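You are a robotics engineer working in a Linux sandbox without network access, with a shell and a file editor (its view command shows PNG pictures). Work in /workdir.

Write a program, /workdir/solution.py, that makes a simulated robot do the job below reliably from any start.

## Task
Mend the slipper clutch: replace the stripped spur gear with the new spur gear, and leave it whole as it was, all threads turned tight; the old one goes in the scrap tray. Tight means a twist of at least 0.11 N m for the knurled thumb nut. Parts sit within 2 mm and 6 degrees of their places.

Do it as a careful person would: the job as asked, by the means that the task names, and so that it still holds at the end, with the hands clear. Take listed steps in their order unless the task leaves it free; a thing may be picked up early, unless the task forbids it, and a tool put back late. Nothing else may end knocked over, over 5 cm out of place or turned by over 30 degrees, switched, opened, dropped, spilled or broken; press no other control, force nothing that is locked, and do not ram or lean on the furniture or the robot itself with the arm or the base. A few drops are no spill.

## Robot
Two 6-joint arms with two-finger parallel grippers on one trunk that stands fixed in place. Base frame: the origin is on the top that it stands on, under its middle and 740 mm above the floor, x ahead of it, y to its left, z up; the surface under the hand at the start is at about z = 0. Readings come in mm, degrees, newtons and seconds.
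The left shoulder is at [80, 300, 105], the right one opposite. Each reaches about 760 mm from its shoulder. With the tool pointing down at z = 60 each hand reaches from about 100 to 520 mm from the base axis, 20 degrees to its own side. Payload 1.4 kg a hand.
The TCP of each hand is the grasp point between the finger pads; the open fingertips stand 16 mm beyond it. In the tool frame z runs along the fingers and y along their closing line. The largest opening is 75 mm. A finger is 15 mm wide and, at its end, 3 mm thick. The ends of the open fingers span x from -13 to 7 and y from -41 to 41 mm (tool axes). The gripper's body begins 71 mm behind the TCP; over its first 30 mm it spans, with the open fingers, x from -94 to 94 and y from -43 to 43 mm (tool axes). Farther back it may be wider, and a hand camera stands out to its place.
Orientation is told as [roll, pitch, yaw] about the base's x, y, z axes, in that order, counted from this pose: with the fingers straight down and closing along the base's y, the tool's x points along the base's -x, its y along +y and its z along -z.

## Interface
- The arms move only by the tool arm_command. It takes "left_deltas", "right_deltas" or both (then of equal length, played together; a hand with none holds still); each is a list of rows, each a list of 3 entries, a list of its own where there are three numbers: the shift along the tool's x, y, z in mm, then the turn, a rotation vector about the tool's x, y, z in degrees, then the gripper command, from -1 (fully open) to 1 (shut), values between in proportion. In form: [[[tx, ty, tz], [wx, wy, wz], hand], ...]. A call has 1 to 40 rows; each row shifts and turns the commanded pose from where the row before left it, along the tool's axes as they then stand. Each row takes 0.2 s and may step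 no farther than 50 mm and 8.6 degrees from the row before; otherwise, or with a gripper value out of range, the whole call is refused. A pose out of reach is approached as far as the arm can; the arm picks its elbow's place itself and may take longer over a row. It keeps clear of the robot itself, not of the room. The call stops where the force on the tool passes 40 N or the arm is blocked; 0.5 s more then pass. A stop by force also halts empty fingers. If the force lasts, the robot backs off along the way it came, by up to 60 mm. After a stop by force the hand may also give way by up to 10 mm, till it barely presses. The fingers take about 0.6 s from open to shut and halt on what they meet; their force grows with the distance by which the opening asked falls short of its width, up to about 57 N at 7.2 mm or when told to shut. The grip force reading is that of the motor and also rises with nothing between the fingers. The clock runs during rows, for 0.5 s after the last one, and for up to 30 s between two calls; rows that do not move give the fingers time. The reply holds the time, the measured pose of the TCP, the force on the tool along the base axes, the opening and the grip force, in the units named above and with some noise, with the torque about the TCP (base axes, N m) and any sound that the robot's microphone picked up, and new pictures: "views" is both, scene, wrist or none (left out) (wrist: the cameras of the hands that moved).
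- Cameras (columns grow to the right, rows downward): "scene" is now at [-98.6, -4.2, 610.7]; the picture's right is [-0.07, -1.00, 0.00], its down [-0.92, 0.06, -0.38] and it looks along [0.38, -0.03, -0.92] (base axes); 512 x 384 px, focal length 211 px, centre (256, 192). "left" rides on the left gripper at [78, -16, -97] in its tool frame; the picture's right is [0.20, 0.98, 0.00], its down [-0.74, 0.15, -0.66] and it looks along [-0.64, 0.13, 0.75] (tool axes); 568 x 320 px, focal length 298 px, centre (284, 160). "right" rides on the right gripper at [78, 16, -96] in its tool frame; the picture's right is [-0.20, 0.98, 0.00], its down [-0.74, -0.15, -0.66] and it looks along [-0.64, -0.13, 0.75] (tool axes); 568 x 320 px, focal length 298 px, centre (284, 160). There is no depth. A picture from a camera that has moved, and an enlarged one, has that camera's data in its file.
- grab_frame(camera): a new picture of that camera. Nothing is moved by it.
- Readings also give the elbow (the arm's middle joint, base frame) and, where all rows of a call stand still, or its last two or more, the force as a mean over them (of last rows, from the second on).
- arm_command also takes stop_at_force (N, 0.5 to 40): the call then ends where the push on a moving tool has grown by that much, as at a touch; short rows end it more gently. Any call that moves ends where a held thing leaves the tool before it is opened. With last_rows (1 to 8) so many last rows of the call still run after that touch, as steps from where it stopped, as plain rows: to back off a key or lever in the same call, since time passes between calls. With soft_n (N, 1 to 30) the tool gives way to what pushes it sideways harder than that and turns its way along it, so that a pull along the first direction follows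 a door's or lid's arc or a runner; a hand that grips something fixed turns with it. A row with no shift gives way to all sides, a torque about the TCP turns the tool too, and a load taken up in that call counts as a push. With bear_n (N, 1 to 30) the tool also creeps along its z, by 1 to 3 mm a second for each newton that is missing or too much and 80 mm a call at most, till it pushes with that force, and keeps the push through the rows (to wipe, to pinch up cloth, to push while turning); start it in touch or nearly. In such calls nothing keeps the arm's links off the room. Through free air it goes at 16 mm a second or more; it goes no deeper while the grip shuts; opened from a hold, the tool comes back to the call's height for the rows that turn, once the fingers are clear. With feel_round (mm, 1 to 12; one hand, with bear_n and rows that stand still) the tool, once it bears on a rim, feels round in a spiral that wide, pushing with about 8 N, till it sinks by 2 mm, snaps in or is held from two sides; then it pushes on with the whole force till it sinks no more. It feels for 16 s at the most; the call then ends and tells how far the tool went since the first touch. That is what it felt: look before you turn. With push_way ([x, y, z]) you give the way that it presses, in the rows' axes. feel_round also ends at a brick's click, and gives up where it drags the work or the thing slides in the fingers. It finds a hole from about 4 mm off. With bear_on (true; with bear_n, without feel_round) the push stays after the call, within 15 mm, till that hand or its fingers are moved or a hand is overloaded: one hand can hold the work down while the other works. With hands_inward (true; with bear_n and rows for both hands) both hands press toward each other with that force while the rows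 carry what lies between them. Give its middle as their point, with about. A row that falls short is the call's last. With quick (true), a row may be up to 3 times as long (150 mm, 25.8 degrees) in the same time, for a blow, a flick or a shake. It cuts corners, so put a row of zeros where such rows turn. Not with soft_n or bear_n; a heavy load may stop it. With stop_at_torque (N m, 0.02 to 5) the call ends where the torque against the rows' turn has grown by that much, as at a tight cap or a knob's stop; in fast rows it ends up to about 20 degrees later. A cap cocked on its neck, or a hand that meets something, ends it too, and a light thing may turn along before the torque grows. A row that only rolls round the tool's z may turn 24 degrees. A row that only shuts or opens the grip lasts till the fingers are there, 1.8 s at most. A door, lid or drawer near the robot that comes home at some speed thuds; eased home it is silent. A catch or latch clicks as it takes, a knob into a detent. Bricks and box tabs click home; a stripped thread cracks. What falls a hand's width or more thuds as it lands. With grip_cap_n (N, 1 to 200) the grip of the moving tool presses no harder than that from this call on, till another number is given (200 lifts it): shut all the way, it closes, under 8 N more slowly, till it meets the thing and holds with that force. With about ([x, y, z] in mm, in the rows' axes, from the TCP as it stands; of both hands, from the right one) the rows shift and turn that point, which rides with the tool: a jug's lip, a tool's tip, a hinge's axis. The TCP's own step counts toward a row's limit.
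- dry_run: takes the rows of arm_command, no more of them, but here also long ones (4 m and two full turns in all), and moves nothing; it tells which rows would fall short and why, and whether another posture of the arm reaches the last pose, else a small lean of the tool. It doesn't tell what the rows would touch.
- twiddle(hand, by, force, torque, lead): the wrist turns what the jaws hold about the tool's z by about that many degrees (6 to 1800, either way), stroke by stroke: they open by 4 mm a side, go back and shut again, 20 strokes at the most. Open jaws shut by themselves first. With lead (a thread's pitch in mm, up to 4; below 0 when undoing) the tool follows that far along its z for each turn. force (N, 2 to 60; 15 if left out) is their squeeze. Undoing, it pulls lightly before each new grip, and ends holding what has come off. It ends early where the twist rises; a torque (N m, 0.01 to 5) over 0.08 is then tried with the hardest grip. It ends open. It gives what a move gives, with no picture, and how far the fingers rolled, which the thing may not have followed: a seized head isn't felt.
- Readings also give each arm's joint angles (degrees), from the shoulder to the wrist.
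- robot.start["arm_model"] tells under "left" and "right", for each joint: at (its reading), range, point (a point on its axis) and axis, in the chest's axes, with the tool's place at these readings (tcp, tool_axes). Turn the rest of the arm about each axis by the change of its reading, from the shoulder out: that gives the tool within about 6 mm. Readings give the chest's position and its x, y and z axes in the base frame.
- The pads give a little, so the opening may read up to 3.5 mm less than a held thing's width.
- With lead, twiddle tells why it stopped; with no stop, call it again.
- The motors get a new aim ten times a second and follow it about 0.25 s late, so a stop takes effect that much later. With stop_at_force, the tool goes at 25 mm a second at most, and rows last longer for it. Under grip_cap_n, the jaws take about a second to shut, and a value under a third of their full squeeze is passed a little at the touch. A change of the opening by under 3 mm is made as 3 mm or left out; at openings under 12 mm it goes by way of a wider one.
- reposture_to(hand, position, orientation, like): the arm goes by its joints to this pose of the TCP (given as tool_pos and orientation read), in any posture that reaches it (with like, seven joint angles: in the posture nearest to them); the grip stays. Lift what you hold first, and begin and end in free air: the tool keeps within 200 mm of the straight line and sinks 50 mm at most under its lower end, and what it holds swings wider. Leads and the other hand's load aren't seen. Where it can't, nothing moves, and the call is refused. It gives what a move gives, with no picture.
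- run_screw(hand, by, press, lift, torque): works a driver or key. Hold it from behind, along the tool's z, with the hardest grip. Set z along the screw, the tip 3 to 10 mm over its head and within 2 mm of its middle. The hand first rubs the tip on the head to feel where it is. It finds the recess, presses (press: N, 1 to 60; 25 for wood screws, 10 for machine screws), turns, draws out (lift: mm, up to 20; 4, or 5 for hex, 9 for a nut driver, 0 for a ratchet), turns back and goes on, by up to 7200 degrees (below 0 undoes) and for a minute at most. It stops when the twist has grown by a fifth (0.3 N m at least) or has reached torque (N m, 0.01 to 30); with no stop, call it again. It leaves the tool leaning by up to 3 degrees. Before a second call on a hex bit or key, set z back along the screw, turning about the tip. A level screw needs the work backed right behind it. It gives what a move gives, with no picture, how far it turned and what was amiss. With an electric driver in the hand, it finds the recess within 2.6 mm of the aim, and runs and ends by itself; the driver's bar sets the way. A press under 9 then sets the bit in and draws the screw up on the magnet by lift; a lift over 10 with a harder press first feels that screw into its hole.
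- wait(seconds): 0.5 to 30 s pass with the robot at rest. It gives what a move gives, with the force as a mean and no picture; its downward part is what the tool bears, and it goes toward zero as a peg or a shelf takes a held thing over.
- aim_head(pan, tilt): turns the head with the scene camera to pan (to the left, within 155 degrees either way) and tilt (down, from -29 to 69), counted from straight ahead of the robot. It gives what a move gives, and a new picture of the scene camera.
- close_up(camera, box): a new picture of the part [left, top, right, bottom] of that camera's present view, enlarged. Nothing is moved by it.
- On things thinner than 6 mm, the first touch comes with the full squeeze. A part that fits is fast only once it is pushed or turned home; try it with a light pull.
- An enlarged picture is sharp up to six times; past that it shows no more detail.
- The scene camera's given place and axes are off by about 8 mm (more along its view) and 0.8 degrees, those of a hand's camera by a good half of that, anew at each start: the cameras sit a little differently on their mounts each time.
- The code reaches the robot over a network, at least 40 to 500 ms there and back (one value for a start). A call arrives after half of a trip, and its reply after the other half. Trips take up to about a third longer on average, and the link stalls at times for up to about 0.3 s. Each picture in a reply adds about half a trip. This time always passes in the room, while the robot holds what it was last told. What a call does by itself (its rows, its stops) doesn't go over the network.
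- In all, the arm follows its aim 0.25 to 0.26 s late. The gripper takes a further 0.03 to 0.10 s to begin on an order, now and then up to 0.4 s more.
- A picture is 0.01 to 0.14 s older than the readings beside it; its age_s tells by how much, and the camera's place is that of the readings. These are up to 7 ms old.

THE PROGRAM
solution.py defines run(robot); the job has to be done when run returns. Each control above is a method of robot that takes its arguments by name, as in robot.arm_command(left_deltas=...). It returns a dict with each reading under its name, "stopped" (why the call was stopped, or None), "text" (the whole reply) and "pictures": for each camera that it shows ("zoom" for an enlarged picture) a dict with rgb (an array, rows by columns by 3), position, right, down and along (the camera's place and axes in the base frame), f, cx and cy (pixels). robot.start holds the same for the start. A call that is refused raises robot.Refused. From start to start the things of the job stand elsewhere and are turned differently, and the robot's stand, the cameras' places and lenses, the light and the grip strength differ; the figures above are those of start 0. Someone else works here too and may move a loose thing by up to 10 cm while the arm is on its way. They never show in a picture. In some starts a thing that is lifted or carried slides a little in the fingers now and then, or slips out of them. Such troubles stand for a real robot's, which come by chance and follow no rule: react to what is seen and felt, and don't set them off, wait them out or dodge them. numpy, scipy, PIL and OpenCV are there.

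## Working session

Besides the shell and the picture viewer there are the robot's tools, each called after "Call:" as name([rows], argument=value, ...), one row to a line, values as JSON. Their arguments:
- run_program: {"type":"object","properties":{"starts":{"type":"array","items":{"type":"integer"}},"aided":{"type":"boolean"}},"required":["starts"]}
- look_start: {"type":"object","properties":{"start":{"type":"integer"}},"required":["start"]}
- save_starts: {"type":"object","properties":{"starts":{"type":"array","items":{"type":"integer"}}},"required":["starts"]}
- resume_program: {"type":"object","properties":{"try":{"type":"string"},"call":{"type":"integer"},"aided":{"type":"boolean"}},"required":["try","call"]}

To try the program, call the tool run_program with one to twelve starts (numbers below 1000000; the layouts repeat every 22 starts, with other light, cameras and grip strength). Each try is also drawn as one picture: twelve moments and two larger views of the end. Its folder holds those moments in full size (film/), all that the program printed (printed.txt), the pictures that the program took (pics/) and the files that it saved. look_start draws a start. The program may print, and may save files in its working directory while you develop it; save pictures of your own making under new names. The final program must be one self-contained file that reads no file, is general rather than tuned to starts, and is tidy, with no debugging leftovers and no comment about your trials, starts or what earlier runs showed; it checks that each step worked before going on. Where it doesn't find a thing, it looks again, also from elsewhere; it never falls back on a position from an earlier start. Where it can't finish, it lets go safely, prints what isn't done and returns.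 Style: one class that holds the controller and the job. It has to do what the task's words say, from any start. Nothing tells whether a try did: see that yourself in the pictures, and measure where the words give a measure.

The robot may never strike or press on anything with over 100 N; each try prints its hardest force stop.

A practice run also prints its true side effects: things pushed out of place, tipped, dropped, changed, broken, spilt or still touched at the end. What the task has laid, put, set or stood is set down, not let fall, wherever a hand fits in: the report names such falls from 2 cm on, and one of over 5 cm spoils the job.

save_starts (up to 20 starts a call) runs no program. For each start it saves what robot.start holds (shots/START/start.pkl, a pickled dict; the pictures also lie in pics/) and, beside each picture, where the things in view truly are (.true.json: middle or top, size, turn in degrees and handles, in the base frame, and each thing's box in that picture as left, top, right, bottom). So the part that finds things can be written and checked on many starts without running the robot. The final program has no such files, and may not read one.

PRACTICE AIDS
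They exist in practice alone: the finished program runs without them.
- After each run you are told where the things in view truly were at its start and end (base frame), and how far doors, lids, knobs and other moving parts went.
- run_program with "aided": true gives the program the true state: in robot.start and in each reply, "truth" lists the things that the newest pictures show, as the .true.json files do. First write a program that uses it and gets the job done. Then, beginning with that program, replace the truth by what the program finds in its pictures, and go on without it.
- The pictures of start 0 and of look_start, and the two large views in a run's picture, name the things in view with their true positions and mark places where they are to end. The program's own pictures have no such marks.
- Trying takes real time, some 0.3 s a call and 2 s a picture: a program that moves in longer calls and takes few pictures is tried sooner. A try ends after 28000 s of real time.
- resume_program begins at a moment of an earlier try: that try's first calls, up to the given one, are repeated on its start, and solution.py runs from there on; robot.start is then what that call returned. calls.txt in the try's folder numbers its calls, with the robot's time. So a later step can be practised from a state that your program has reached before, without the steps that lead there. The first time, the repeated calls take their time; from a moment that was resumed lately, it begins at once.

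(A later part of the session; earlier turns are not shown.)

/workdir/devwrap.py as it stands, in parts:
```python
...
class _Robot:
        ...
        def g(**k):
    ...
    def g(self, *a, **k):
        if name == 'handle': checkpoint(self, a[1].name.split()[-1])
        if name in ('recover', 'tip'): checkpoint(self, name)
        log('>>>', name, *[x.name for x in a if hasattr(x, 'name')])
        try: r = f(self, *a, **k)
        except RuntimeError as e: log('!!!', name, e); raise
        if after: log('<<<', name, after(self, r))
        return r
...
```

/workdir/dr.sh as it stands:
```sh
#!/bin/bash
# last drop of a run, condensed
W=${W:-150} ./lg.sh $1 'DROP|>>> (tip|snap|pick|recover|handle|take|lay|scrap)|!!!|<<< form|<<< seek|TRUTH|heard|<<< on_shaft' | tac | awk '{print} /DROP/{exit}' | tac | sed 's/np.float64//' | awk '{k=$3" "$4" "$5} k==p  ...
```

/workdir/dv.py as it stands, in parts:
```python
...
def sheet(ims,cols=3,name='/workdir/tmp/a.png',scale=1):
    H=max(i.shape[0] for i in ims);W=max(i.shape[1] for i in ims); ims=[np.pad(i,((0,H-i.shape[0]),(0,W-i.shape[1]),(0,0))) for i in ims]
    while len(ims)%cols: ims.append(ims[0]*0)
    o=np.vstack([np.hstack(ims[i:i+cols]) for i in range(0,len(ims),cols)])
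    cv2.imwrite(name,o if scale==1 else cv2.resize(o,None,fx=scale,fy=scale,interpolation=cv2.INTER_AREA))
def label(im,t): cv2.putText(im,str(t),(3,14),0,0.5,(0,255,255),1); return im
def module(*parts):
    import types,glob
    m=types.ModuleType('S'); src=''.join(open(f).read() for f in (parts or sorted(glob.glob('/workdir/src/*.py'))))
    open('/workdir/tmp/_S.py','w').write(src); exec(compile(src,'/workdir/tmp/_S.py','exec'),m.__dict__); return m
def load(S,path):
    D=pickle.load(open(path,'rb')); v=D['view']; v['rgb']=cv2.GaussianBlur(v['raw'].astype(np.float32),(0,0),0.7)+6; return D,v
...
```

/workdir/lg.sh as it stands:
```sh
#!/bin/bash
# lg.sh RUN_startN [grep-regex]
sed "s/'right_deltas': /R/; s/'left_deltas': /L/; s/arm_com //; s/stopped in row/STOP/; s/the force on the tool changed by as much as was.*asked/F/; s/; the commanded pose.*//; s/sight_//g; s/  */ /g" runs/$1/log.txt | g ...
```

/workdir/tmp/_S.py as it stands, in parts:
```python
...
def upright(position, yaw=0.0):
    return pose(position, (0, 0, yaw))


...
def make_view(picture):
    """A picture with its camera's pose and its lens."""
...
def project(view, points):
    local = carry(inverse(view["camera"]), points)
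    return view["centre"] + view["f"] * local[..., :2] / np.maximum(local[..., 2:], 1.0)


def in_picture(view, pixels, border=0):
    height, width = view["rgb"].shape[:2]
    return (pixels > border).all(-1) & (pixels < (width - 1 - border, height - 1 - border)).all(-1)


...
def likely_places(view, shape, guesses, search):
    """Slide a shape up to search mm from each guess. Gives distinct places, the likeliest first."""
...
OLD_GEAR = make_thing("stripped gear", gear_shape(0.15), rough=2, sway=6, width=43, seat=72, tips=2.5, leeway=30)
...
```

Call:
run_program(starts=[2400,2401,2402,2403,2404,2405,2406,2407,2408,2409,2410,2411], aided=true)

```text
start 2400: the program ran to its end; ended at 762 s after 696 calls; force stops 0; side effects: sl worn was dropped, not set down; picture: runs/058_start2400/film.png
truly, at the start (base frame, mm): new spur gear middle [182.0, 7.0, 24.0], turned -82.0 degrees; gear cover middle [320.0, -207.0, 92.0], turned -45.0 degrees; scrap tray top [467.0, -382.0, 4.0], turned -45.0 degrees; scrap tray middle [467.0, -382.0, 13.0], turned -45.0 degrees; leaflet middle [534.0, -76.0, 133.0], turned -37.0 degrees; peg block middle [189.0, -45.0, 13.0], turned -82.0 degrees
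truly, at the end (base frame, mm): new spur gear middle [182.0, 7.0, 24.0], turned -82.0 degrees; slipper plate middle [234.0, -413.0, 6.0], turned -71.0 degrees; slipper spring middle [363.0, -352.0, 7.0], turned 175.0 degrees; knurled thumb nut middle [110.0, -113.0, 5.0], turned -27.0 degrees; gear cover middle [310.0, -499.0, 29.0], turned -38.0 degrees; stripped spur gear middle [338.0, -370.0, 4.0], turned 125.0 degrees; scrap tray top [467.0, -382.0, 4.0], turned -45.0 degrees; peg block middle [189.0, -45.0, 13.0], turned -82.0 degrees; leaflet middle [534.0, -76.0, 133.0], turned -37.0 degrees; scrap tray middle [467.0, -382.0, 13.0], turned -45.0 degrees; notebook middle [-21.0, 580.0, 7.0], turned -53.0 degrees
nut:70 cover:105 plate:49 LOST calls 696

start 2401: the program ran to its end; ended at 840 s after 583 calls; force stops 0; side effects: none; picture: runs/058_start2401/film.png
truly, at the start (base frame, mm): new spur gear middle [107.0, 29.0, 24.0], turned -35.0 degrees; gear cover middle [355.0, -171.0, 92.0], turned -45.0 degrees; scrap tray top [502.0, -346.0, 4.0], turned -45.0 degrees; scrap tray middle [502.0, -346.0, 13.0], turned -45.0 degrees; leaflet middle [505.0, -9.0, 133.0], turned -54.0 degrees; peg block middle [149.0, -1.0, 13.0], turned -35.0 degrees; notebook middle [14.0, 615.0, 7.0], turned -53.0 degrees
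truly, at the end (base frame, mm): new spur gear middle [327.0, 45.0, 22.0], turned 32.0 degrees; slipper plate middle [246.0, -372.0, 6.0], turned -90.0 degrees; slipper spring middle [259.0, -298.0, 7.0], turned -45.0 degrees; knurled thumb nut middle [196.0, -128.0, 5.0], turned -24.0 degrees; gear cover middle [353.0, -425.0, 29.0], turned -24.0 degrees; stripped spur gear middle [502.0, -340.0, 8.0], turned 175.0 degrees; scrap tray top [502.0, -346.0, 4.0], turned -45.0 degrees; scrap tray middle [502.0, -346.0, 13.0], turned -45.0 degrees; peg block middle [149.0, -1.0, 13.0], turned -35.0 degrees; notebook middle [14.0, 615.0, 7.0], turned -53.0 degrees; leaflet middle [505.0, -9.0, 133.0], turned -54.0 degrees
nut:41 cover:29 plate:28 gear:38 LOST calls 583

start 2402: the program ran to its end; ended at 922 s after 568 calls; force stops 0; side effects: sl nut is still touched; picture: runs/058_start2402/film.png
truly, at the start (base frame, mm): new spur gear middle [143.0, 166.0, 24.0], turned -83.0 degrees; gear cover middle [284.0, -101.0, 92.0], turned -45.0 degrees; scrap tray top [431.0, -276.0, 4.0], turned -45.0 degrees; scrap tray middle [431.0, -276.0, 13.0], turned -45.0 degrees; leaflet middle [551.0, -6.0, 133.0], turned -38.0 degrees; peg block middle [150.0, 114.0, 13.0], turned -83.0 degrees
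truly, at the end (base frame, mm): new spur gear middle [279.0, -96.0, 76.0], turned 150.0 degrees; slipper plate middle [279.0, -96.0, 86.0], turned -14.0 degrees; slipper spring middle [279.0, -96.0, 99.0], turned -98.0 degrees; knurled thumb nut middle [279.0, -95.0, 115.0], turned -72.0 degrees; gear cover middle [111.0, -127.0, 29.0], turned 71.0 degrees; stripped spur gear middle [423.0, -272.0, 8.0], turned -26.0 degrees; scrap tray top [431.0, -273.0, 4.0], turned -45.0 degrees; scrap tray middle [431.0, -273.0, 13.0], turned -45.0 degrees; peg block middle [150.0, 114.0, 13.0], turned -83.0 degrees; leaflet middle [551.0, -6.0, 133.0], turned -38.0 degrees
gear:35 nut:65 spring:65 plate:29 gear:38 threaded:None calls 568

start 2403: the program ran to its end; ended at 522 s after 327 calls; force stops 0; side effects: none; picture: runs/058_start2403/film.png
truly, at the start (base frame, mm): new spur gear middle [165.0, 243.0, 24.0], turned -127.0 degrees; gear cover middle [182.0, -2.0, 92.0], turned -135.0 degrees; scrap tray top [7.0, -148.0, 4.0], turned -135.0 degrees; leaflet middle [423.0, -40.0, 133.0], turned -137.0 degrees; peg block middle [134.0, 201.0, 13.0], turned -127.0 degrees; scrap tray middle [7.0, -148.0, 13.0], turned -135.0 degrees; duct tape middle [99.0, -587.0, 24.0], turned -135.0 degrees
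truly, at the end (base frame, mm): new spur gear middle [165.0, 243.0, 24.0], turned -127.0 degrees; slipper plate middle [80.0, 94.0, 6.0], turned -124.0 degrees; gear cover middle [318.0, 119.0, 29.0], turned -36.0 degrees; scrap tray top [7.0, -148.0, 4.0], turned -135.0 degrees; peg block middle [134.0, 201.0, 13.0], turned -127.0 degrees; scrap tray middle [7.0, -148.0, 13.0], turned -135.0 degrees; leaflet middle [423.0, -40.0, 133.0], turned -137.0 degrees; duct tape middle [99.0, -587.0, 24.0], turned -135.0 degrees
spring:42 plate:FAIL84 calls 327

start 2404: the program ran to its end; ended at 464 s after 395 calls; force stops 0; side effects: none; picture: runs/058_start2404/film.png
truly, at the start (base frame, mm): new spur gear middle [123.0, 60.0, 24.0], turned -38.0 degrees; gear cover middle [284.0, -171.0, 92.0], turned -45.0 degrees; scrap tray top [431.0, -346.0, 4.0], turned -45.0 degrees; scrap tray middle [431.0, -346.0, 13.0], turned -45.0 degrees; leaflet middle [472.0, 39.0, 133.0], turned -29.0 degrees; peg block middle [164.0, 28.0, 13.0], turned -38.0 degrees
truly, at the end (base frame, mm): new spur gear middle [123.0, 60.0, 24.0], turned -38.0 degrees; slipper plate middle [279.0, -166.0, 86.0], turned -45.0 degrees; slipper spring middle [286.0, -201.0, 69.0], turned -112.0 degrees; knurled thumb nut middle [146.0, -82.0, 5.0], turned -52.0 degrees; gear cover middle [252.0, -337.0, 29.0], turned -11.0 degrees; stripped spur gear middle [279.0, -166.0, 76.0], turned -45.0 degrees; scrap tray top [431.0, -346.0, 4.0], turned -45.0 degrees; leaflet middle [472.0, 39.0, 133.0], turned -29.0 degrees; scrap tray middle [431.0, -346.0, 13.0], turned -45.0 degrees; peg block middle [164.0, 28.0, 13.0], turned -38.0 degrees
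nut:39 LOST calls 395

start 2405: the program ran to its end; ended at 774 s after 481 calls; force stops 0; side effects: sl nut is still touched; picture: runs/058_start2405/film.png
truly, at the start (base frame, mm): new spur gear middle [173.0, 27.0, 24.0], turned -73.0 degrees; gear cover middle [355.0, -171.0, 92.0], turned -45.0 degrees; scrap tray top [502.0, -346.0, 4.0], turned -45.0 degrees; scrap tray middle [502.0, -346.0, 13.0], turned -45.0 degrees; leaflet middle [507.0, -7.0, 133.0], turned -40.0 degrees; peg block middle [188.0, -23.0, 13.0], turned -73.0 degrees
truly, at the end (base frame, mm): new spur gear middle [350.0, -166.0, 76.0], turned -3.0 degrees; slipper plate middle [350.0, -166.0, 86.0], turned -47.0 degrees; slipper spring middle [350.0, -166.0, 99.0], turned 132.0 degrees; knurled thumb nut middle [350.0, -166.0, 115.0], turned 154.0 degrees; gear cover middle [275.0, -302.0, 29.0], turned 0.0 degrees; stripped spur gear middle [503.0, -341.0, 8.0], turned -133.0 degrees; scrap tray top [502.0, -346.0, 4.0], turned -45.0 degrees; leaflet middle [507.0, -7.0, 133.0], turned -40.0 degrees; peg block middle [188.0, -23.0, 13.0], turned -73.0 degrees; scrap tray middle [502.0, -346.0, 13.0], turned -45.0 degrees
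spring:46 plate:30 gear:43 gear:32 threaded:None calls 481

start 2406: the program ran to its end; ended at 504 s after 327 calls; force stops 0; side effects: none; picture: runs/058_start2406/film.png
truly, at the start (base frame, mm): new spur gear middle [84.0, -123.0, 24.0], turned -57.0 degrees; gear cover middle [355.0, -171.0, 92.0], turned -45.0 degrees; scrap tray top [502.0, -346.0, 4.0], turned -45.0 degrees; scrap tray middle [502.0, -346.0, 13.0], turned -45.0 degrees; leaflet middle [489.0, -1.0, 133.0], turned -48.0 degrees; peg block middle [112.0, -166.0, 13.0], turned -57.0 degrees
truly, at the end (base frame, mm): 
spring:41 plate:FAIL91 calls 327

start 2407: the program ran to its end; ended at 838 s after 508 calls; force stops 0; side effects: sl nut is still touched; picture: runs/058_start2407/film.png
truly, at the start (base frame, mm): new spur gear middle [127.0, -76.0, 24.0], turned -79.0 degrees; gear cover middle [355.0, -171.0, 92.0], turned -45.0 degrees; scrap tray top [502.0, -346.0, 4.0], turned -45.0 degrees; scrap tray middle [502.0, -346.0, 13.0], turned -45.0 degrees; peg block middle [138.0, -127.0, 13.0], turned -79.0 degrees; leaflet middle [561.0, 26.0, 133.0], turned -53.0 degrees
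truly, at the end (base frame, mm): new spur gear middle [350.0, -166.0, 76.0], turned 160.0 degrees; slipper plate middle [350.0, -166.0, 86.0], turned -45.0 degrees; slipper spring middle [350.0, -166.0, 99.0], turned -41.0 degrees; knurled thumb nut middle [350.0, -166.0, 115.0], turned 158.0 degrees; gear cover middle [325.0, -457.0, 29.0], turned -31.0 degrees; stripped spur gear middle [507.0, -338.0, 8.0], turned -139.0 degrees; scrap tray top [502.0, -346.0, 4.0], turned -45.0 degrees; peg block middle [138.0, -127.0, 13.0], turned -79.0 degrees; scrap tray middle [502.0, -346.0, 13.0], turned -45.0 degrees; leaflet middle [561.0, 26.0, 133.0], turned -53.0 degrees; notebook middle [14.0, 615.0, 7.0], turned -53.0 degrees
cover:31 plate:34 gear:68 gear:42 threaded:None calls 508

start 2408: the program ran to its end; ended at 745 s after 444 calls; force stops 0; side effects: sl nut is still touched; picture: runs/058_start2408/film.png
truly, at the start (base frame, mm): new spur gear middle [145.0, -181.0, 24.0], turned -63.0 degrees; gear cover middle [355.0, -171.0, 92.0], turned -45.0 degrees; scrap tray top [502.0, -346.0, 4.0], turned -45.0 degrees; scrap tray middle [502.0, -346.0, 13.0], turned -45.0 degrees; peg block middle [168.0, -227.0, 13.0], turned -63.0 degrees; leaflet middle [497.0, -14.0, 133.0], turned -63.0 degrees; notebook middle [14.0, 615.0, 7.0], turned -53.0 degrees
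truly, at the end (base frame, mm): new spur gear middle [350.0, -166.0, 76.0], turned -144.0 degrees; slipper plate middle [350.0, -166.0, 86.0], turned -46.0 degrees; slipper spring middle [350.0, -166.0, 99.0], turned -25.0 degrees; knurled thumb nut middle [350.0, -166.0, 115.0], turned 150.0 degrees; gear cover middle [319.0, -327.0, 29.0], turned -5.0 degrees; stripped spur gear middle [499.0, -339.0, 8.0], turned -134.0 degrees; scrap tray top [502.0, -346.0, 4.0], turned -45.0 degrees; leaflet middle [497.0, -14.0, 133.0], turned -63.0 degrees; peg block middle [168.0, -227.0, 13.0], turned -63.0 degrees; scrap tray middle [502.0, -346.0, 13.0], turned -45.0 degrees; notebook middle [14.0, 615.0, 7.0], turned -53.0 degrees
spring:40 plate:33 gear:37 gear:35 threaded:None calls 444

start 2409: the program ran to its end; ended at 895 s after 693 calls; force stops 0; side effects: sl nut is still touched; picture: runs/058_start2409/film.png
truly, at the start (base frame, mm): new spur gear middle [298.0, 213.0, 24.0], turned -172.0 degrees; gear cover middle [182.0, -2.0, 92.0], turned -135.0 degrees; scrap tray top [7.0, -148.0, 4.0], turned -135.0 degrees; peg block middle [246.0, 206.0, 13.0], turned -172.0 degrees; leaflet middle [424.0, -103.0, 133.0], turned -116.0 degrees; scrap tray middle [7.0, -148.0, 13.0], turned -135.0 degrees; duct tape middle [99.0, -587.0, 24.0], turned -135.0 degrees
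truly, at the end (base frame, mm): new spur gear middle [188.0, 3.0, 76.0], turned 72.0 degrees; slipper plate middle [188.0, 4.0, 86.0], turned -132.0 degrees; slipper spring middle [188.0, 3.0, 99.0], turned -60.0 degrees; knurled thumb nut middle [187.0, 4.0, 115.0], turned 70.0 degrees; gear cover middle [325.0, 101.0, 29.0], turned -40.0 degrees; stripped spur gear middle [-1.0, -151.0, 8.0], turned -145.0 degrees; scrap tray top [5.0, -147.0, 4.0], turned -134.0 degrees; peg block middle [246.0, 206.0, 13.0], turned -172.0 degrees; leaflet middle [424.0, -103.0, 133.0], turned -116.0 degrees; scrap tray middle [5.0, -147.0, 13.0], turned -134.0 degrees; duct tape middle [99.0, -587.0, 24.0], turned -135.0 degrees
nut:44 spring:44 plate:33 gear:49 gear:187 threaded:None calls 693

start 2410: the program ran to its end; ended at 518 s after 347 calls; force stops 0; side effects: none; picture: runs/058_start2410/film.png
truly, at the start (base frame, mm): new spur gear middle [56.0, -126.0, 24.0], turned -35.0 degrees; gear cover middle [320.0, -207.0, 92.0], turned -45.0 degrees; scrap tray top [467.0, -382.0, 4.0], turned -45.0 degrees; scrap tray middle [467.0, -382.0, 13.0], turned -45.0 degrees; leaflet middle [592.0, -110.0, 133.0], turned -52.0 degrees; peg block middle [98.0, -156.0, 13.0], turned -35.0 degrees
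truly, at the end (base frame, mm): new spur gear middle [56.0, -126.0, 24.0], turned -35.0 degrees; slipper plate middle [315.0, -202.0, 86.0], turned -44.0 degrees; knurled thumb nut middle [276.0, -182.0, 11.0], turned -41.0 degrees; gear cover middle [204.0, -71.0, 29.0], turned 56.0 degrees; stripped spur gear middle [315.0, -201.0, 76.0], turned -44.0 degrees; peg block middle [98.0, -156.0, 13.0], turned -35.0 degrees; leaflet middle [592.0, -110.0, 133.0], turned -52.0 degrees
 LOST calls 347

start 2411: the program ran to its end; ended at 996 s after 673 calls; force stops 0; side effects: sl nut is still touched; picture: runs/058_start2411/film.png
truly, at the start (base frame, mm): new spur gear middle [186.0, 41.0, 24.0], turned -76.0 degrees; gear cover middle [320.0, -207.0, 92.0], turned -45.0 degrees; scrap tray top [467.0, -382.0, 4.0], turned -45.0 degrees; scrap tray middle [467.0, -382.0, 13.0], turned -45.0 degrees; leaflet middle [564.0, -51.0, 133.0], turned -39.0 degrees; peg block middle [198.0, -10.0, 13.0], turned -76.0 degrees
truly, at the end (base frame, mm): new spur gear middle [315.0, -202.0, 76.0], turned -110.0 degrees; slipper plate middle [315.0, -202.0, 86.0], turned -39.0 degrees; slipper spring middle [315.0, -202.0, 99.0], turned -16.0 degrees; knurled thumb nut middle [315.0, -202.0, 115.0], turned 156.0 degrees; stripped spur gear middle [461.0, -378.0, 8.0], turned -54.0 degrees; scrap tray top [467.0, -382.0, 4.0], turned -45.0 degrees; peg block middle [198.0, -10.0, 13.0], turned -76.0 degrees; scrap tray middle [467.0, -382.0, 13.0], turned -45.0 degrees; leaflet middle [564.0, -51.0, 133.0], turned -39.0 degrees
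nut:42 spring:151 cover:34 gear:62 gear:45 threaded:None calls 673
```

```bash
cd /workdir; for s in 2400 2401 2403 2404 2406 2410; do echo "== $s"; ./dr.sh 058_start$s 22; done
```

```text
== 2400
[505 651s] DROP stripped gear step 4 19 clutch frame [ 0.46 -50.18 132.25]
[507 655s] !!! scrap the stripped gear slipped out of the fingers
[508 656s] TRUTH stripped spur gear ([315.0, -202.0, 76.0], -44.0, 0) -> ([338.0, -370.0, 4.0], 125.0, 0)
[508 656s] >>> recover stripped gear
[512 661s] TRUTH slipper spring ([220.0, -328.0, 7.0], 159.0, 179) -> ([363.0, -352.0, 7.0], 175.0, 180)
[516 661s] <<< seek [ 329.83 -224.32 2.63 0. 0. 0.02]
[516 661s] >>> pick_up stripped gear
[526 673s] <<< seek None
   (+9 more)
[663 735s] !!! seek_again the stripped gear is not to be found
[663 735s] !!! pick_up the stripped gear is not to be found
[664 742s] >>> recover stripped gear
[669 747s] <<< on_shaft None
[670 747s] <<< on_shaft None
[671 747s] <<< on_shaft None
[672 747s] <<< on_shaft None
[673 747s] <<< on_shaft None
[674 747s] <<< on_shaft None
[675 747s] <<< on_shaft None
[676 747s] <<< on_shaft None
[677 747s] <<< on_shaft None
[683 752s] <<< seek None
== 2401
[390 694s] DROP new gear step 12 22 clutch frame [-179.79 -197.86 133.12]
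[392 698s] !!! lay_aside the new gear slipped out of the fingers
[392 698s] !!! pick_up the new gear slipped out of the fingers
[393 700s] TRUTH new spur gear ([107.0, 29.0, 24.0], -35.0, 0) -> ([327.0, 45.0, 22.0], 32.0, 90)
[393 700s] >>> recover new gear
[401 707s] <<< seek None
   (+7 more)
[552 797s] !!! seek_again the new gear is not to be found
[552 797s] !!! recover the new gear is not to be found
[553 811s] >>> recover new gear
[560 816s] <<< seek None
== 2403
[243 422s] DROP slipper plate step 2 24 clutch frame [-11.44 -21.78 134.18]
[245 426s] !!! lay_aside the slipper plate slipped out of the fingers
[246 427s] TRUTH slipper plate ([187.0, 4.0, 86.0], -135.0, 0) -> ([79.0, 95.0, 6.0], -114.0, 180)
[246 427s] >>> recover slipper plate
[251 431s] <<< on_shaft [-0.04 0.04 77.37 -0.23 -0.12 0. ]
[252 431s] <<< on_shaft [ 0.03 -0.39 77.52 0.03 0.01 -0. ]
[253 431s] <<< on_shaft [ 0.01 -0.46 77.71 -0. 0.02 -0. ]
[254 431s] <<< on_shaft None
[255 431s] <<< on_shaft None
[256 431s] <<< on_shaft None
[257 431s] <<< on_shaft None
[258 431s] <<< on_shaft None
[262 436s] <<< seek [79.59 91.17 5.7 0. 0. -0. ]
[262 436s] >>> pick_up slipper plate
[273 451s] !!! pick_up the fingers missed the slipper plate
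[274 453s] >>> recover slipper plate
[280 460s] <<< seek [80.88 91.05 7.08 0. 0. -0. ]
[280 460s] >>> pick_up slipper plate
[290 474s] !!! pick_up the fingers missed the slipper plate
[291 476s] >>> recover slipper plate
[297 482s] <<< seek [80.05 91.35 6.91 0. 0. -0. ]
[297 482s] >>> pick_up slipper plate
== 2404
[204 371s] DROP spring step 1 22 clutch frame [ 1.62 -1.1 132.54]
[206 374s] !!! lay_aside the spring slipped out of the fingers
[207 376s] TRUTH slipper spring ([279.0, -166.0, 99.0], -45.0, 0) -> ([286.0, -201.0, 69.0], -112.0, 90)
[207 376s] >>> recover spring
[212 380s] <<< on_shaft None
[213 380s] <<< on_shaft None
[214 380s] <<< on_shaft None
[215 380s] <<< on_shaft None
[216 380s] <<< on_shaft None
[238 383s] <<< seek None
== 2406
[236 412s] DROP slipper plate step 4 20 clutch frame [-23.2 -62.45 135.39]
[237 414s] {R2} [260.5, -186.1, 158.0] [0.2, 0.2, 32.8] F [2.2, 0.6, 1.2] T [0.0, -0.01, 0.02] w 25.6 0.1 ['heard: thud']
[238 416s] !!! lay_aside the slipper plate slipped out of the fingers
[239 417s] TRUTH slipper plate ([350.0, -166.0, 86.0], -45.0, 0) -> ([282.0, -204.0, 9.0], -51.0, 12)
[239 417s] >>> recover slipper plate
[244 421s] <<< seek [ 280.84 -200.41 4.01 8.47 -7.51 0. ]
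[244 421s] >>> pick_up slipper plate
[252 433s] !!! pick_up the hand met something on its way down
[252 433s] >>> recover slipper plate
[258 440s] <<< on_shaft [-0.03 0.06 77.33 -0.32 -0.1 0. ]
[259 440s] <<< on_shaft [-0.1 -0.36 77.42 0.08 0.01 -0. ]
[260 440s] <<< on_shaft [-0.13 -0.42 77.65 0.04 -0. -0. ]
[261 440s] <<< on_shaft None
[262 440s] <<< on_shaft None
[263 440s] <<< on_shaft None
[264 440s] <<< on_shaft None
[265 440s] <<< on_shaft None
[269 445s] <<< seek [ 280.6 -200.15 4.28 8.28 -7.31 0. ]
[269 445s] >>> pick_up slipper plate
[277 457s] !!! pick_up the hand met something on its way down
[277 457s] >>> recover slipper plate
[283 463s] <<< on_shaft [-0.05 0.09 77.51 -0.3 -0.05 0. ]
== 2410
[156 325s] DROP thumb nut step 6 22 clutch frame [ 3.13 -60.75 133.73]
[157 326s] {R4} [278.0, -269.3, 152.2] [2.7, 1.4, 72.2] F [-3.1, -0.3, -1.9] T [0.0, 0.02, -0.01] w 28.9 0.1 ['heard: thud']
[158 329s] !!! lay_aside the thumb nut slipped out of the fingers
[159 331s] TRUTH knurled thumb nut ([315.0, -202.0, 115.0], -48.0, 0) -> ([274.0, -247.0, 11.0], -36.0, 0)
[159 331s] >>> recover thumb nut
[164 336s] <<< on_shaft None
[165 336s] <<< on_shaft None
[166 336s] <<< on_shaft None
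[170 341s] <<< seek [ 286.81 -252.21 5.15 0. 0. -0. ]
[180 355s] <<< form_of (0, 20)
[180 355s] >>> pick_up thumb nut
[195 377s] TRUTH knurled thumb nut ([274.0, -247.0, 11.0], -36.0, 0) -> ([272.0, -245.0, 11.0], -36.0, 0)
[197 378s] >>> lay_aside thumb nut
[200 382s] !!! lay_aside the thumb nut slipped out of the fingers
[200 382s] !!! pick_up the thumb nut slipped out of the fingers
[201 384s] TRUTH knurled thumb nut ([272.0, -245.0, 11.0], -36.0, 0) -> ([276.0, -242.0, 11.0], -40.0, 0)
[201 384s] >>> recover thumb nut
[207 390s] <<< on_shaft None
[208 390s] <<< on_shaft None
[209 390s] <<< on_shaft None
[213 394s] <<< seek [ 289.28 -246.44 5.4 0. 0. -0. ]
[223 408s] <<< form_of (0, 20)
```

```bash
cd /workdir && W=150 ./lg.sh 058_start2400 'fit_lying|<<< seek|>>> seek_again|aim_hea' | awk '{split($1,a,"["); if (a[2]+0>=508) print}' | head -50; echo; ./dr.sh 058_start2410 60 | tail -38
```

```text
[509 658s] >>> seek_again stripped gear
[513 661s] f185 fit_lying<seek share 0.87 moved [-1.58 0.84 2.62 -3.69 0.47 0. ] at [ 329.8 -224.3 2.6 0. ]
[516 661s] <<< seek [ 329.83 -224.32 2.63 0. 0. 0.02]
[520 668s] >>> seek_again stripped gear
[524 673s] f188 fit_lying<seek share 0.00 moved [0. 0. 0. 0. 0. 0.] at [ 397.8 -211.2 2.6 -0. ]
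[525 673s] f189 fit_lying<seek share 0.10 moved [ 3.47 1.75 5.05 0.44 0.15 -0. ] at [ 407.4 -182.8 7.7 -0. ]
[526 673s] <<< seek None
[530 677s] f190 fit_lying<seek share 0.00 moved [0. 0. 0. 0. 0. 0.] at [ 374.7 -170. 2.6 -0. ]
[531 677s] f191 fit_lying<seek share 0.00 moved [0. 0. 0. 0. 0. 0.] at [ 358.9 -147.4 2.6 -0. ]
[535 677s] <<< seek None
[539 683s] f192 fit_lying<seek share 0.00 moved [0. 0. 0. 0. 0. 0.] at [ 387.6 -253.8 2.6 -0. ]
[540 683s] f193 fit_lying<seek share 0.00 moved [0. 0. 0. 0. 0. 0.] at [ 347.5 -198.7 2.6 -0. ]
[542 683s] <<< seek None
[548 688s] <<< seek None
[552 693s] f194 fit_lying<seek share 0.21 moved [-0.2 0.93 -0.86 -4.18 0.54 0.25] at [203.9 45.1 -0.8 0.3]
[555 693s] <<< seek None
[559 699s] <<< seek None
[563 706s] <<< seek None
[567 713s] aim_hea {'pan': 0, 'tilt': 62} [210.0, -301.3, 220.6] [-1.1, -27.8, -0.9] F [-0.5, 0.5, -0.8] T [0.02, -0.02, -0.02] w 61.0 0.1 
[569 713s] f195 fit_lying<seek share 0.00 moved [0. 0. 0. 0. 0. 0.] at [ 378.1 -252.6 2.7 -0. ]
[570 713s] f196 fit_lying<seek share 0.00 moved [0. 0. 0. 0. 0. 0.] at [ 360.1 -214.9 2.7 -0. ]
[607 713s] <<< seek None
[612 727s] aim_hea {'pan': -30, 'tilt': 55} [210.1, -301.1, 220.7] [-1.1, -27.8, -0.9] F [0.0, 0.5, -0.3] T [-0.03, -0.01, 0.0] w 61.0 0.0 
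[614 727s] f197 fit_lying<seek share 0.00 moved [0. 0. 0. 0. 0. 0.] at [ 374.8 -243. 2.7 -0. ]
[615 727s] f198 fit_lying<seek share 0.00 moved [0. 0. 0. 0. 0. 0.] at [ 357.2 -206. 2.7 -0. ]
[641 727s] <<< seek None
[642 735s] aim_hea {'pan': 30, 'tilt': 55} [210.1, -301.1, 220.8] [-1.1, -27.8, -0.9] F [0.9, 0.9, 0.0] T [-0.01, 0.0, -0.02] w 61.0 0.0 
[644 735s] f199 fit_lying<seek share 0.77 moved [ 2.12 4.93 -1. 0.01 -0.01 -0. ] at [ 382.8 -258.2 1.7 0. ]
[645 735s] f200 fit_lying<seek share 0.00 moved [0. 0. 0. 0. 0. 0.] at [ 363.7 -223.5 2.7 -0. ]
[663 735s] <<< seek None
[677 747s] >>> seek_again stripped gear
[681 752s] f211 fit_lying<seek share 0.00 moved [0. 0. 0. 0. 0. 0.] at [ 397.9 -211.4 2.6 -0. ]
[682 752s] f212 fit_lying<seek share 0.00 moved [0. 0. 0. 0. 0. 0.] at [ 373.2 -172. 2.6 -0. ]
[683 752s] <<< seek None
[687 756s] f213 fit_lying<seek share 0.00 moved [0. 0. 0. 0. 0. 0.] at [ 373.6 -170.3 2.6 -0. ]
[688 756s] f214 fit_lying<seek share 0.00 moved [0. 0. 0. 0. 0. 0.] at [ 358.9 -147.4 2.6 -0. ]
[692 756s] <<< seek None
[696 762s] f215 fit_lying<seek share 0.00 moved [0. 0. 0. 0. 0. 0.] at [ 387.6 -253.9 2.6 -0. ]

[164 336s] <<< on_shaft None
[165 336s] <<< on_shaft None
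[166 336s] <<< on_shaft None
[170 341s] <<< seek [ 286.81 -252.21 5.15 0. 0. -0. ]
[180 355s] <<< form_of (0, 20)
[180 355s] >>> pick_up thumb nut
[195 377s] TRUTH knurled thumb nut ([274.0, -247.0, 11.0], -36.0, 0) -> ([272.0, -245.0, 11.0], -36.0, 0)
[197 378s] >>> lay_aside thumb nut
[200 382s] !!! lay_aside the thumb nut slipped out of the fingers
[200 382s] !!! pick_up the thumb nut slipped out of the fingers
[201 384s] TRUTH knurled thumb nut ([272.0, -245.0, 11.0], -36.0, 0) -> ([276.0, -242.0, 11.0], -40.0, 0)
[201 384s] >>> recover thumb nut
[207 390s] <<< on_shaft None
[208 390s] <<< on_shaft None
[209 390s] <<< on_shaft None
[213 394s] <<< seek [ 289.28 -246.44 5.4 0. 0. -0. ]
[223 408s] <<< form_of (0, 20)
[223 408s] >>> pick_up thumb nut
[235 426s] >>> lay_aside thumb nut
[238 430s] !!! lay_aside the thumb nut slipped out of the fingers
[238 430s] !!! pick_up the thumb nut slipped out of the fingers
[239 432s] TRUTH knurled thumb nut ([276.0, -242.0, 11.0], -40.0, 0) -> ([280.0, -239.0, 11.0], -40.0, 0)
[239 432s] >>> recover thumb nut
[245 438s] <<< on_shaft None
[246 438s] <<< on_shaft None
[247 438s] <<< on_shaft None
[251 442s] <<< seek [ 293.67 -246.17 5.34 0. 0. -0. ]
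[261 457s] <<< form_of (0, 20)
[261 457s] >>> pick_up thumb nut
[264 464s] TRUTH knurled thumb nut ([280.0, -239.0, 11.0], -40.0, 0) -> ([279.0, -232.0, 11.0], -40.0, 0)
[265 464s] TRUTH knurled thumb nut ([279.0, -232.0, 11.0], -40.0, 0) -> ([276.0, -182.0, 11.0], -40.0, 0)
[269 468s] <<< seek [ 290.73 -189.54 4.42 0. 0. 0. ]
[269 468s] !!! pick_up the thumb nut is out of reach
[269 468s] >>> recover thumb nut
[274 474s] <<< on_shaft None
[275 474s] <<< on_shaft None
[276 474s] <<< on_shaft None
[291 478s] <<< seek None
```

View /workdir/runs/058_start2400/film.png

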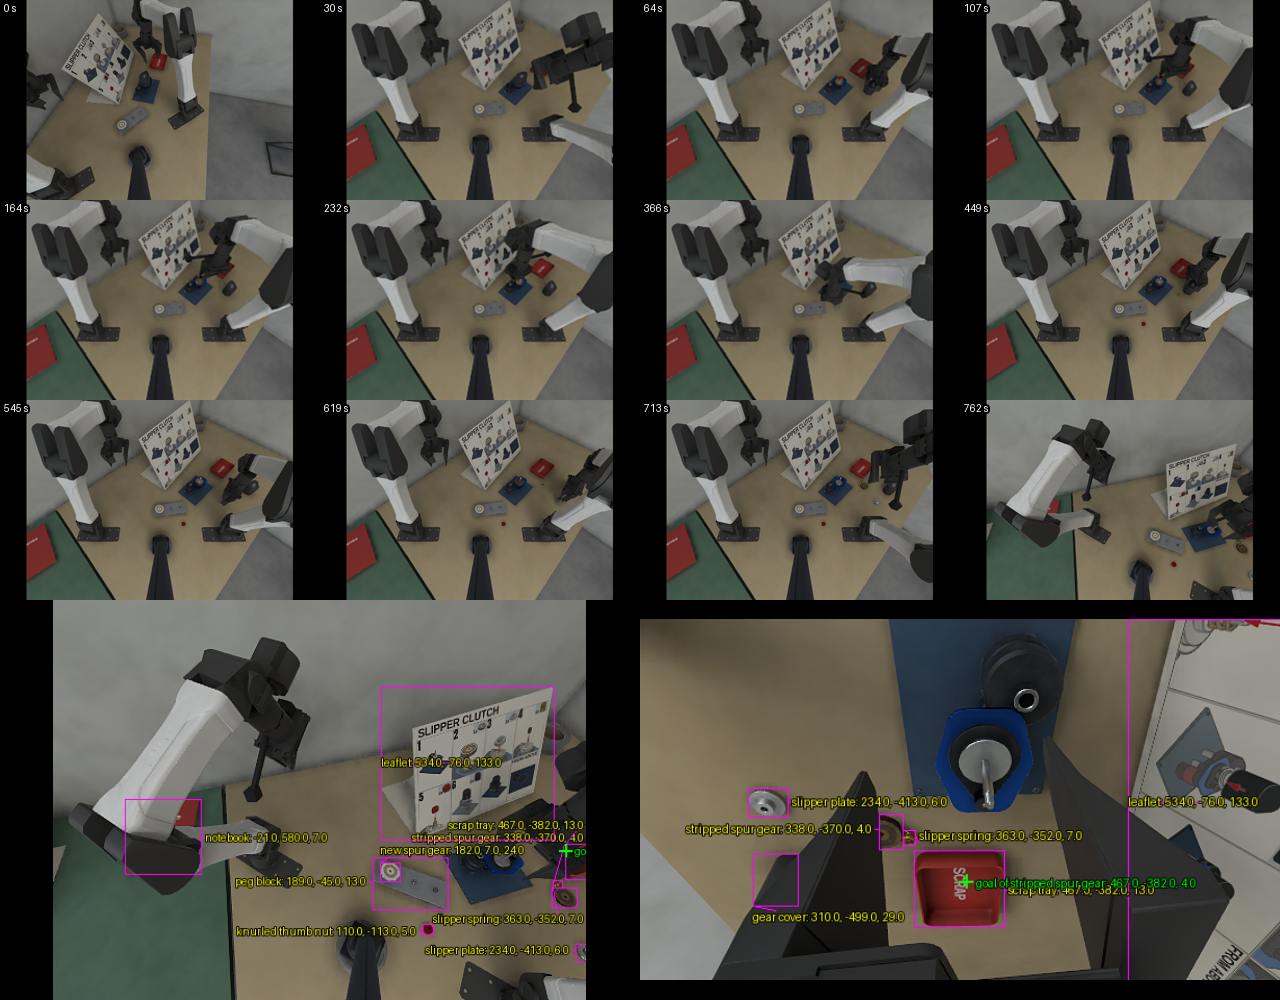

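```bash
cd /workdir && cat src/c_vis.py | sed -n 120,233p; ls runs/058_start2400/pics | tail -250 | head -30; cat dv.py | head -40
```

```text
    left, top, right = (fall[rows, peak + k] for k in (-1, 0, 1))
    fine = np.clip((left - right) / (2 * np.minimum(left - 2 * top + right, -1e-6)), -0.5, 0.5)
    return best - reach + peak - 3 + fine, trust


def best_shift(view, marks, reach):
    """The shift in the picture that lays most marks on edges of the right kind, and their number."""
    stride = max(1, reach // 12)
    steps = np.arange(-reach, reach + 1, stride)
    shifts = np.stack(np.meshgrid(steps, steps), -1).reshape(-1, 2)
    gap = 1.5 * stride
    score = np.zeros(len(shifts))
    for body, _, at, normals in marks:
        inner, outer = ((at + side * gap * normals)[:, None] + shifts for side in (-1, 1))
        strengths = []
        for name, step in body["steps"].items():
            if (name, stride) not in view:
                view[name, stride] = channel_of(cv2.GaussianBlur(view["rgb"], (0, 0), gap / 2.5), name)
            strengths.append((sample(view[name, stride], inner) - sample(view[name, stride], outer)) / step)
        score += np.clip(np.max(strengths, 0), -0.5, 1.0).sum(0)
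    return shifts[np.argmax(score)].astype(float), score.max()


def scale_at(view, point):
    """Pixels to the mm."""
    return view["f"] / norm(view["camera"][:3, 3] - point)


def likely_places(view, shape, guesses, search):
    """Slide a shape up to search mm from each guess. Gives distinct places, the likeliest first."""
    found, places = [], []
    for guess in guesses:
        middle = carry(guess, points_of(shape).mean(0))
        marks = outline_marks(view, shape, guess, 9)
        count = sum(len(mark[1]) for mark in marks)
        if count >= 12:
            shift, score = best_shift(view, marks, int(search * scale_at(view, middle)) + 1)
            slid = sight(view, project(view, middle) + shift, middle[2]) - middle
            found.append((score / (count + 12), pose(slid) @ guess))
    for score, place in sorted(found, key=lambda entry: -entry[0]):
        if score > 0.3 and all(apart(place, other) > search for other in places):
            places.append(place)
    return places


def edge_offsets(view, marks, reach):
    found = [edges_of(view, body, at, normals, reach) for body, _, at, normals in marks]
    return np.concatenate([f[0] for f in found]), np.concatenate([f[1] for f in found])


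def edge_slopes(view, marks, place):
    """How each mark moves along its normal as the shape shifts and turns in its own axes."""
    points = np.vstack([mark[1] for mark in marks])
    normals = np.vstack([mark[3] for mark in marks])
    seen_from = inverse(view["camera"]) @ place
    local = carry(seen_from, points)
    pull = np.c_[normals, -(normals * local[:, :2]).sum(1) / local[:, 2]] * view["f"] / local[:, 2:]
    pull = pull @ seen_from[:3, :3]
    return np.c_[pull, np.radians(np.cross(points, pull))]


def fit_shape(view, shape, guess, spread, search, rough):
    """The pose of a shape that best fits a view, starting from a guess.

    spread is the covariance of the guess (three shifts and three turns in the shape's axes),
    search how many mm off it may appear, and rough how many mm nearer or farther it may seem than
    it is. Gives the pose, the share of the outline that was confirmed and the information matrix
    of the measurement.
    """
    middle = points_of(shape).mean(0)
    ray = np.r_[middle - (inverse(guess) @ view["camera"])[:3, 3], 0, 0, 0]
    seeming = np.outer(ray, ray) * (rough / norm(ray)) ** 2
    place, prior = guess, np.linalg.inv(spread + seeming)
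    sweep = int(search * scale_at(view, carry(guess, middle)))
    for reach in [None] * (sweep > 8) + [14, 14] * (sweep > 60) + [8, 8, 5, 3, 3]:
        marks = outline_marks(view, shape, place, 6 if reach else 9)
        if sum(len(mark[1]) for mark in marks) < 12:
            return guess, 0.0, np.zeros((6, 6))
        slopes = edge_slopes(view, marks, place)
        if reach:
            offsets, trust = edge_offsets(view, marks, reach)
        else:
            offsets = np.vstack([mark[3] for mark in marks]) @ best_shift(view, marks, sweep)[0]
            trust = np.ones(len(offsets))
        change = np.zeros(6)
        for _ in range(8):
            misses = offsets - slopes @ change
            weights = (trust / (1 + (misses / (0.3 * reach)) ** 2) ** 2 if reach else trust) / EDGE_VARIANCE
            information = slopes.T @ (slopes * weights[:, None])
            pull = slopes.T @ (weights * offsets) - prior @ offset_of(guess, place)
            change = np.linalg.solve(information + prior, pull)
        place = place @ pose(change[:3], change[3:])
    change = spread @ prior @ offset_of(guess, place)
    share = float(np.mean((trust > 0.2) & (np.abs(misses) < 1.6)))
    return guess @ pose(change[:3], change[3:]), share, np.linalg.solve(np.eye(6) + information @ seeming, information)


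def shown_share(view, shape, place):
    """How much of a shape's outline is in the picture and not hidden."""
    corners = hull_of(project(view, carry(place, points_of(shape))))
    sides = np.roll(corners, -1, 0) - corners
    shown = in_picture(view, corners + sides / 2, 4)
    for cover in view["hidden"]:
        shown &= outside_by(cover, corners + sides / 2) > 4
    return np.average(shown, weights=np.hypot(*sides.T) + 1e-9)


def fit_lying(view, thing, guess, spreads, search, rough):
    """Fit a thing that may lie there, give or take three shifts and a tilt. Gives its pose and a merit up to 1."""
    spread = variances(*spreads, spreads[3], 10 if thing.period else 0.01)
    place, share, _ = fit_shape(view, thing.shape, guess, spread, search, rough)
    if tilt_of(place) < ASKEW or spreads[3] < 1:
        place = upright(place[:3, 3], yaw_of(place))
    return place, share * min(1.0, shown_share(view, thing.shape, place) / 0.7)
593_zoom.json
593_zoom.png
594_zoom.json
594_zoom.png
595_zoom.json
595_zoom.png
596_zoom.json
596_zoom.png
597_zoom.json
597_zoom.png
600_zoom.json
600_zoom.png
601_zoom.json
601_zoom.png
604_zoom.json
604_zoom.png
605_zoom.json
605_zoom.png
609_scene.json
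609_scene.png
610_zoom.json
610_zoom.png
611_zoom.json
611_zoom.png
612_zoom.json
612_zoom.png
613_zoom.json
613_zoom.png
614_zoom.json
614_zoom.png
# dev helpers for viewing fits
import cv2,numpy as np,pickle
def draw(S,view,shape,place,gain=None):
    im=view['rgb'][:,:,::-1]; im=cv2.convertScaleAbs(im,alpha=gain or min(2.5,130/im.mean()))
    marks=S.outline_marks(view,shape,place,6)
    if marks:
        off,tr=S.edge_offsets(view,marks,3); at=np.vstack([m[2] for m in marks])
        for a,o,t in zip(at,off,tr): cv2.circle(im,tuple(np.round(a*16).astype(int)),14,(0,255,0) if t>0.2 and abs(o)<1.6 else (255,0,255),-1,cv2.LINE_AA,4)
    for b in shape:
        if not b['steps']: cv2.polylines(im,[np.round(S.hull_of(S.project(view,S.carry(place,b['points'])))*16).astype(np.int32)],True,(0,255,255),1,cv2.LINE_AA,4)
    for h in view['hidden']: cv2.polylines(im,[np.round(h).astype(np.int32)],True,(0,128,255),1)
    return im
def sheet(ims,cols=3,name='/workdir/tmp/a.png',scale=1):
    H=max(i.shape[0] for i in ims);W=max(i.shape[1] for i in ims); ims=[np.pad(i,((0,H-i.shape[0]),(0,W-i.shape[1]),(0,0))) for i in ims]
    while len(ims)%cols: ims.append(ims[0]*0)
    o=np.vstack([np.hstack(ims[i:i+cols]) for i in range(0,len(ims),cols)])
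    cv2.imwrite(name,o if scale==1 else cv2.resize(o,None,fx=scale,fy=scale,interpolation=cv2.INTER_AREA))
def label(im,t): cv2.putText(im,str(t),(3,14),0,0.5,(0,255,255),1); return im
def module(*parts):
    import types,glob
    m=types.ModuleType('S'); src=''.join(open(f).read() for f in (parts or sorted(glob.glob('/workdir/src/*.py'))))
    open('/workdir/tmp/_S.py','w').write(src); exec(compile(src,'/workdir/tmp/_S.py','exec'),m.__dict__); return m
def load(S,path):
    D=pickle.load(open(path,'rb')); v=D['view']; v['rgb']=cv2.GaussianBlur(v['raw'].astype(np.float32),(0,0),0.7)+6; return D,v
def circles(S,v,place,rz,k=3,box=None):
    im=v['raw'][:,:,::-1]; im=cv2.resize(cv2.convertScaleAbs(im,alpha=min(2.5,130/im.mean())),None,fx=k,fy=k,interpolation=cv2.INTER_CUBIC)
    P=[]
    for r,z in rz:
        p=(S.project(v,S.carry(place,S.disc(r,z,z)[:48]))+.5)*k-.5; P.append(p)
        for q in p: cv2.circle(im,tuple(np.round(q*16).astype(int)),20,(0,0,255),-1,cv2.LINE_AA,4)
    P=np.vstack(P); a=np.maximum(P.min(0)-25,0).astype(int); b=(P.max(0)+25).astype(int); return im[a[1]:b[1],a[0]:b[0]]
```

```bash
cd /workdir && cat > tmp/t65.py <<'E'
import sys; sys.path.insert(0,'/workdir')
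import dv, json, cv2, numpy as np, glob
S=dv.module()
fs=sorted(glob.glob('runs/058_start2400/pics/*_scene.png')); print([f[-13:] for f in fs])
def pic(f):
    j=json.load(open(f[:-4]+'.json')); 
    d=dict(j); d['rgb']=cv2.imread(f)[:,:,::-1].copy(); return d
print(json.load(open(fs[-1][:-4]+'.json')).keys())
E
python3 tmp/t65.py; ls runs/058_start2400/pics | grep -E '^5(6|7)[0-9].*png' | tr '\n' ' '
```

```text
['000_scene.png', '001_scene.png', '005_scene.png', '008_scene.png', '051_scene.png', '177_scene.png', '244_scene.png', '272_scene.png', '373_scene.png', '394_scene.png', '446_scene.png', '470_scene.png', '511_scene.png', '609_scene.png', '654_scene.png', '684_scene.png']
dict_keys(['position', 'right', 'down', 'along', 'f', 'cx', 'cy', 'age_s'])
561_zoom.png 564_zoom.png 565_zoom.png 566_zoom.png 567_zoom.png 570_zoom.png 571_zoom.png 572_zoom.png 573_zoom.png 574_zoom.png 575_zoom.png 576_zoom.png 579_zoom.png 
```

```bash
cd /workdir && cat > tmp/t65.py <<'E'
import sys; sys.path.insert(0,'/workdir')
import dv, json, cv2, numpy as np, glob
S=dv.module()
def pic(f):
    d=json.load(open(f[:-4]+'.json')); d['rgb']=cv2.imread(f)[:,:,::-1].copy(); return d
ims=[]
for n in range(610,647):
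    f='runs/058_start2400/pics/%d_zoom.png'%n
    try: v=S.make_view(pic(f))
    except Exception as e: continue
    p=S.project(v,np.array([[338,-370,8.]]))[0]
    if 0<p[0]<v['rgb'].shape[1] and 0<p[1]<v['rgb'].shape[0]:
        gs=[S.upright((x,y,2.6),0) for x in np.arange(200,500,34.4) for y in np.arange(-500,-150,34.4)]
        gs=[g for g in gs if S.in_picture(v,S.project(v,g[None,:3,3]),20)[0]]
        L=S.likely_places(v,S.OLD_GEAR.shape,gs,20)
        print(n,p.round(),[l[:2,3].round() for l in L])
        ims.append(dv.label(cv2.convertScaleAbs(pic(f)['rgb'][:,:,::-1],alpha=1.5),n))
dv.sheet(ims[:4],2)
E
python3 tmp/t65.py
```

```text
610 [436. 146.] [array([ 325., -373.]), array([ 379., -252.]), array([ 343., -183.]), array([ 390., -229.])]
611 [462. 247.] [array([ 326., -373.]), array([ 379., -251.]), array([ 344., -183.])]
616 [159. 148.] [array([ 325., -373.]), array([ 220., -414.])]
617 [260. 351.] [array([ 326., -373.]), array([ 378., -251.])]
624 [ 19. 349.] [array([ 325., -376.])]
636 [48. 43.] [array([ 326., -374.]), array([ 220., -414.])]
641 [  7. 111.] [array([ 220., -414.]), array([ 325., -376.])]
```

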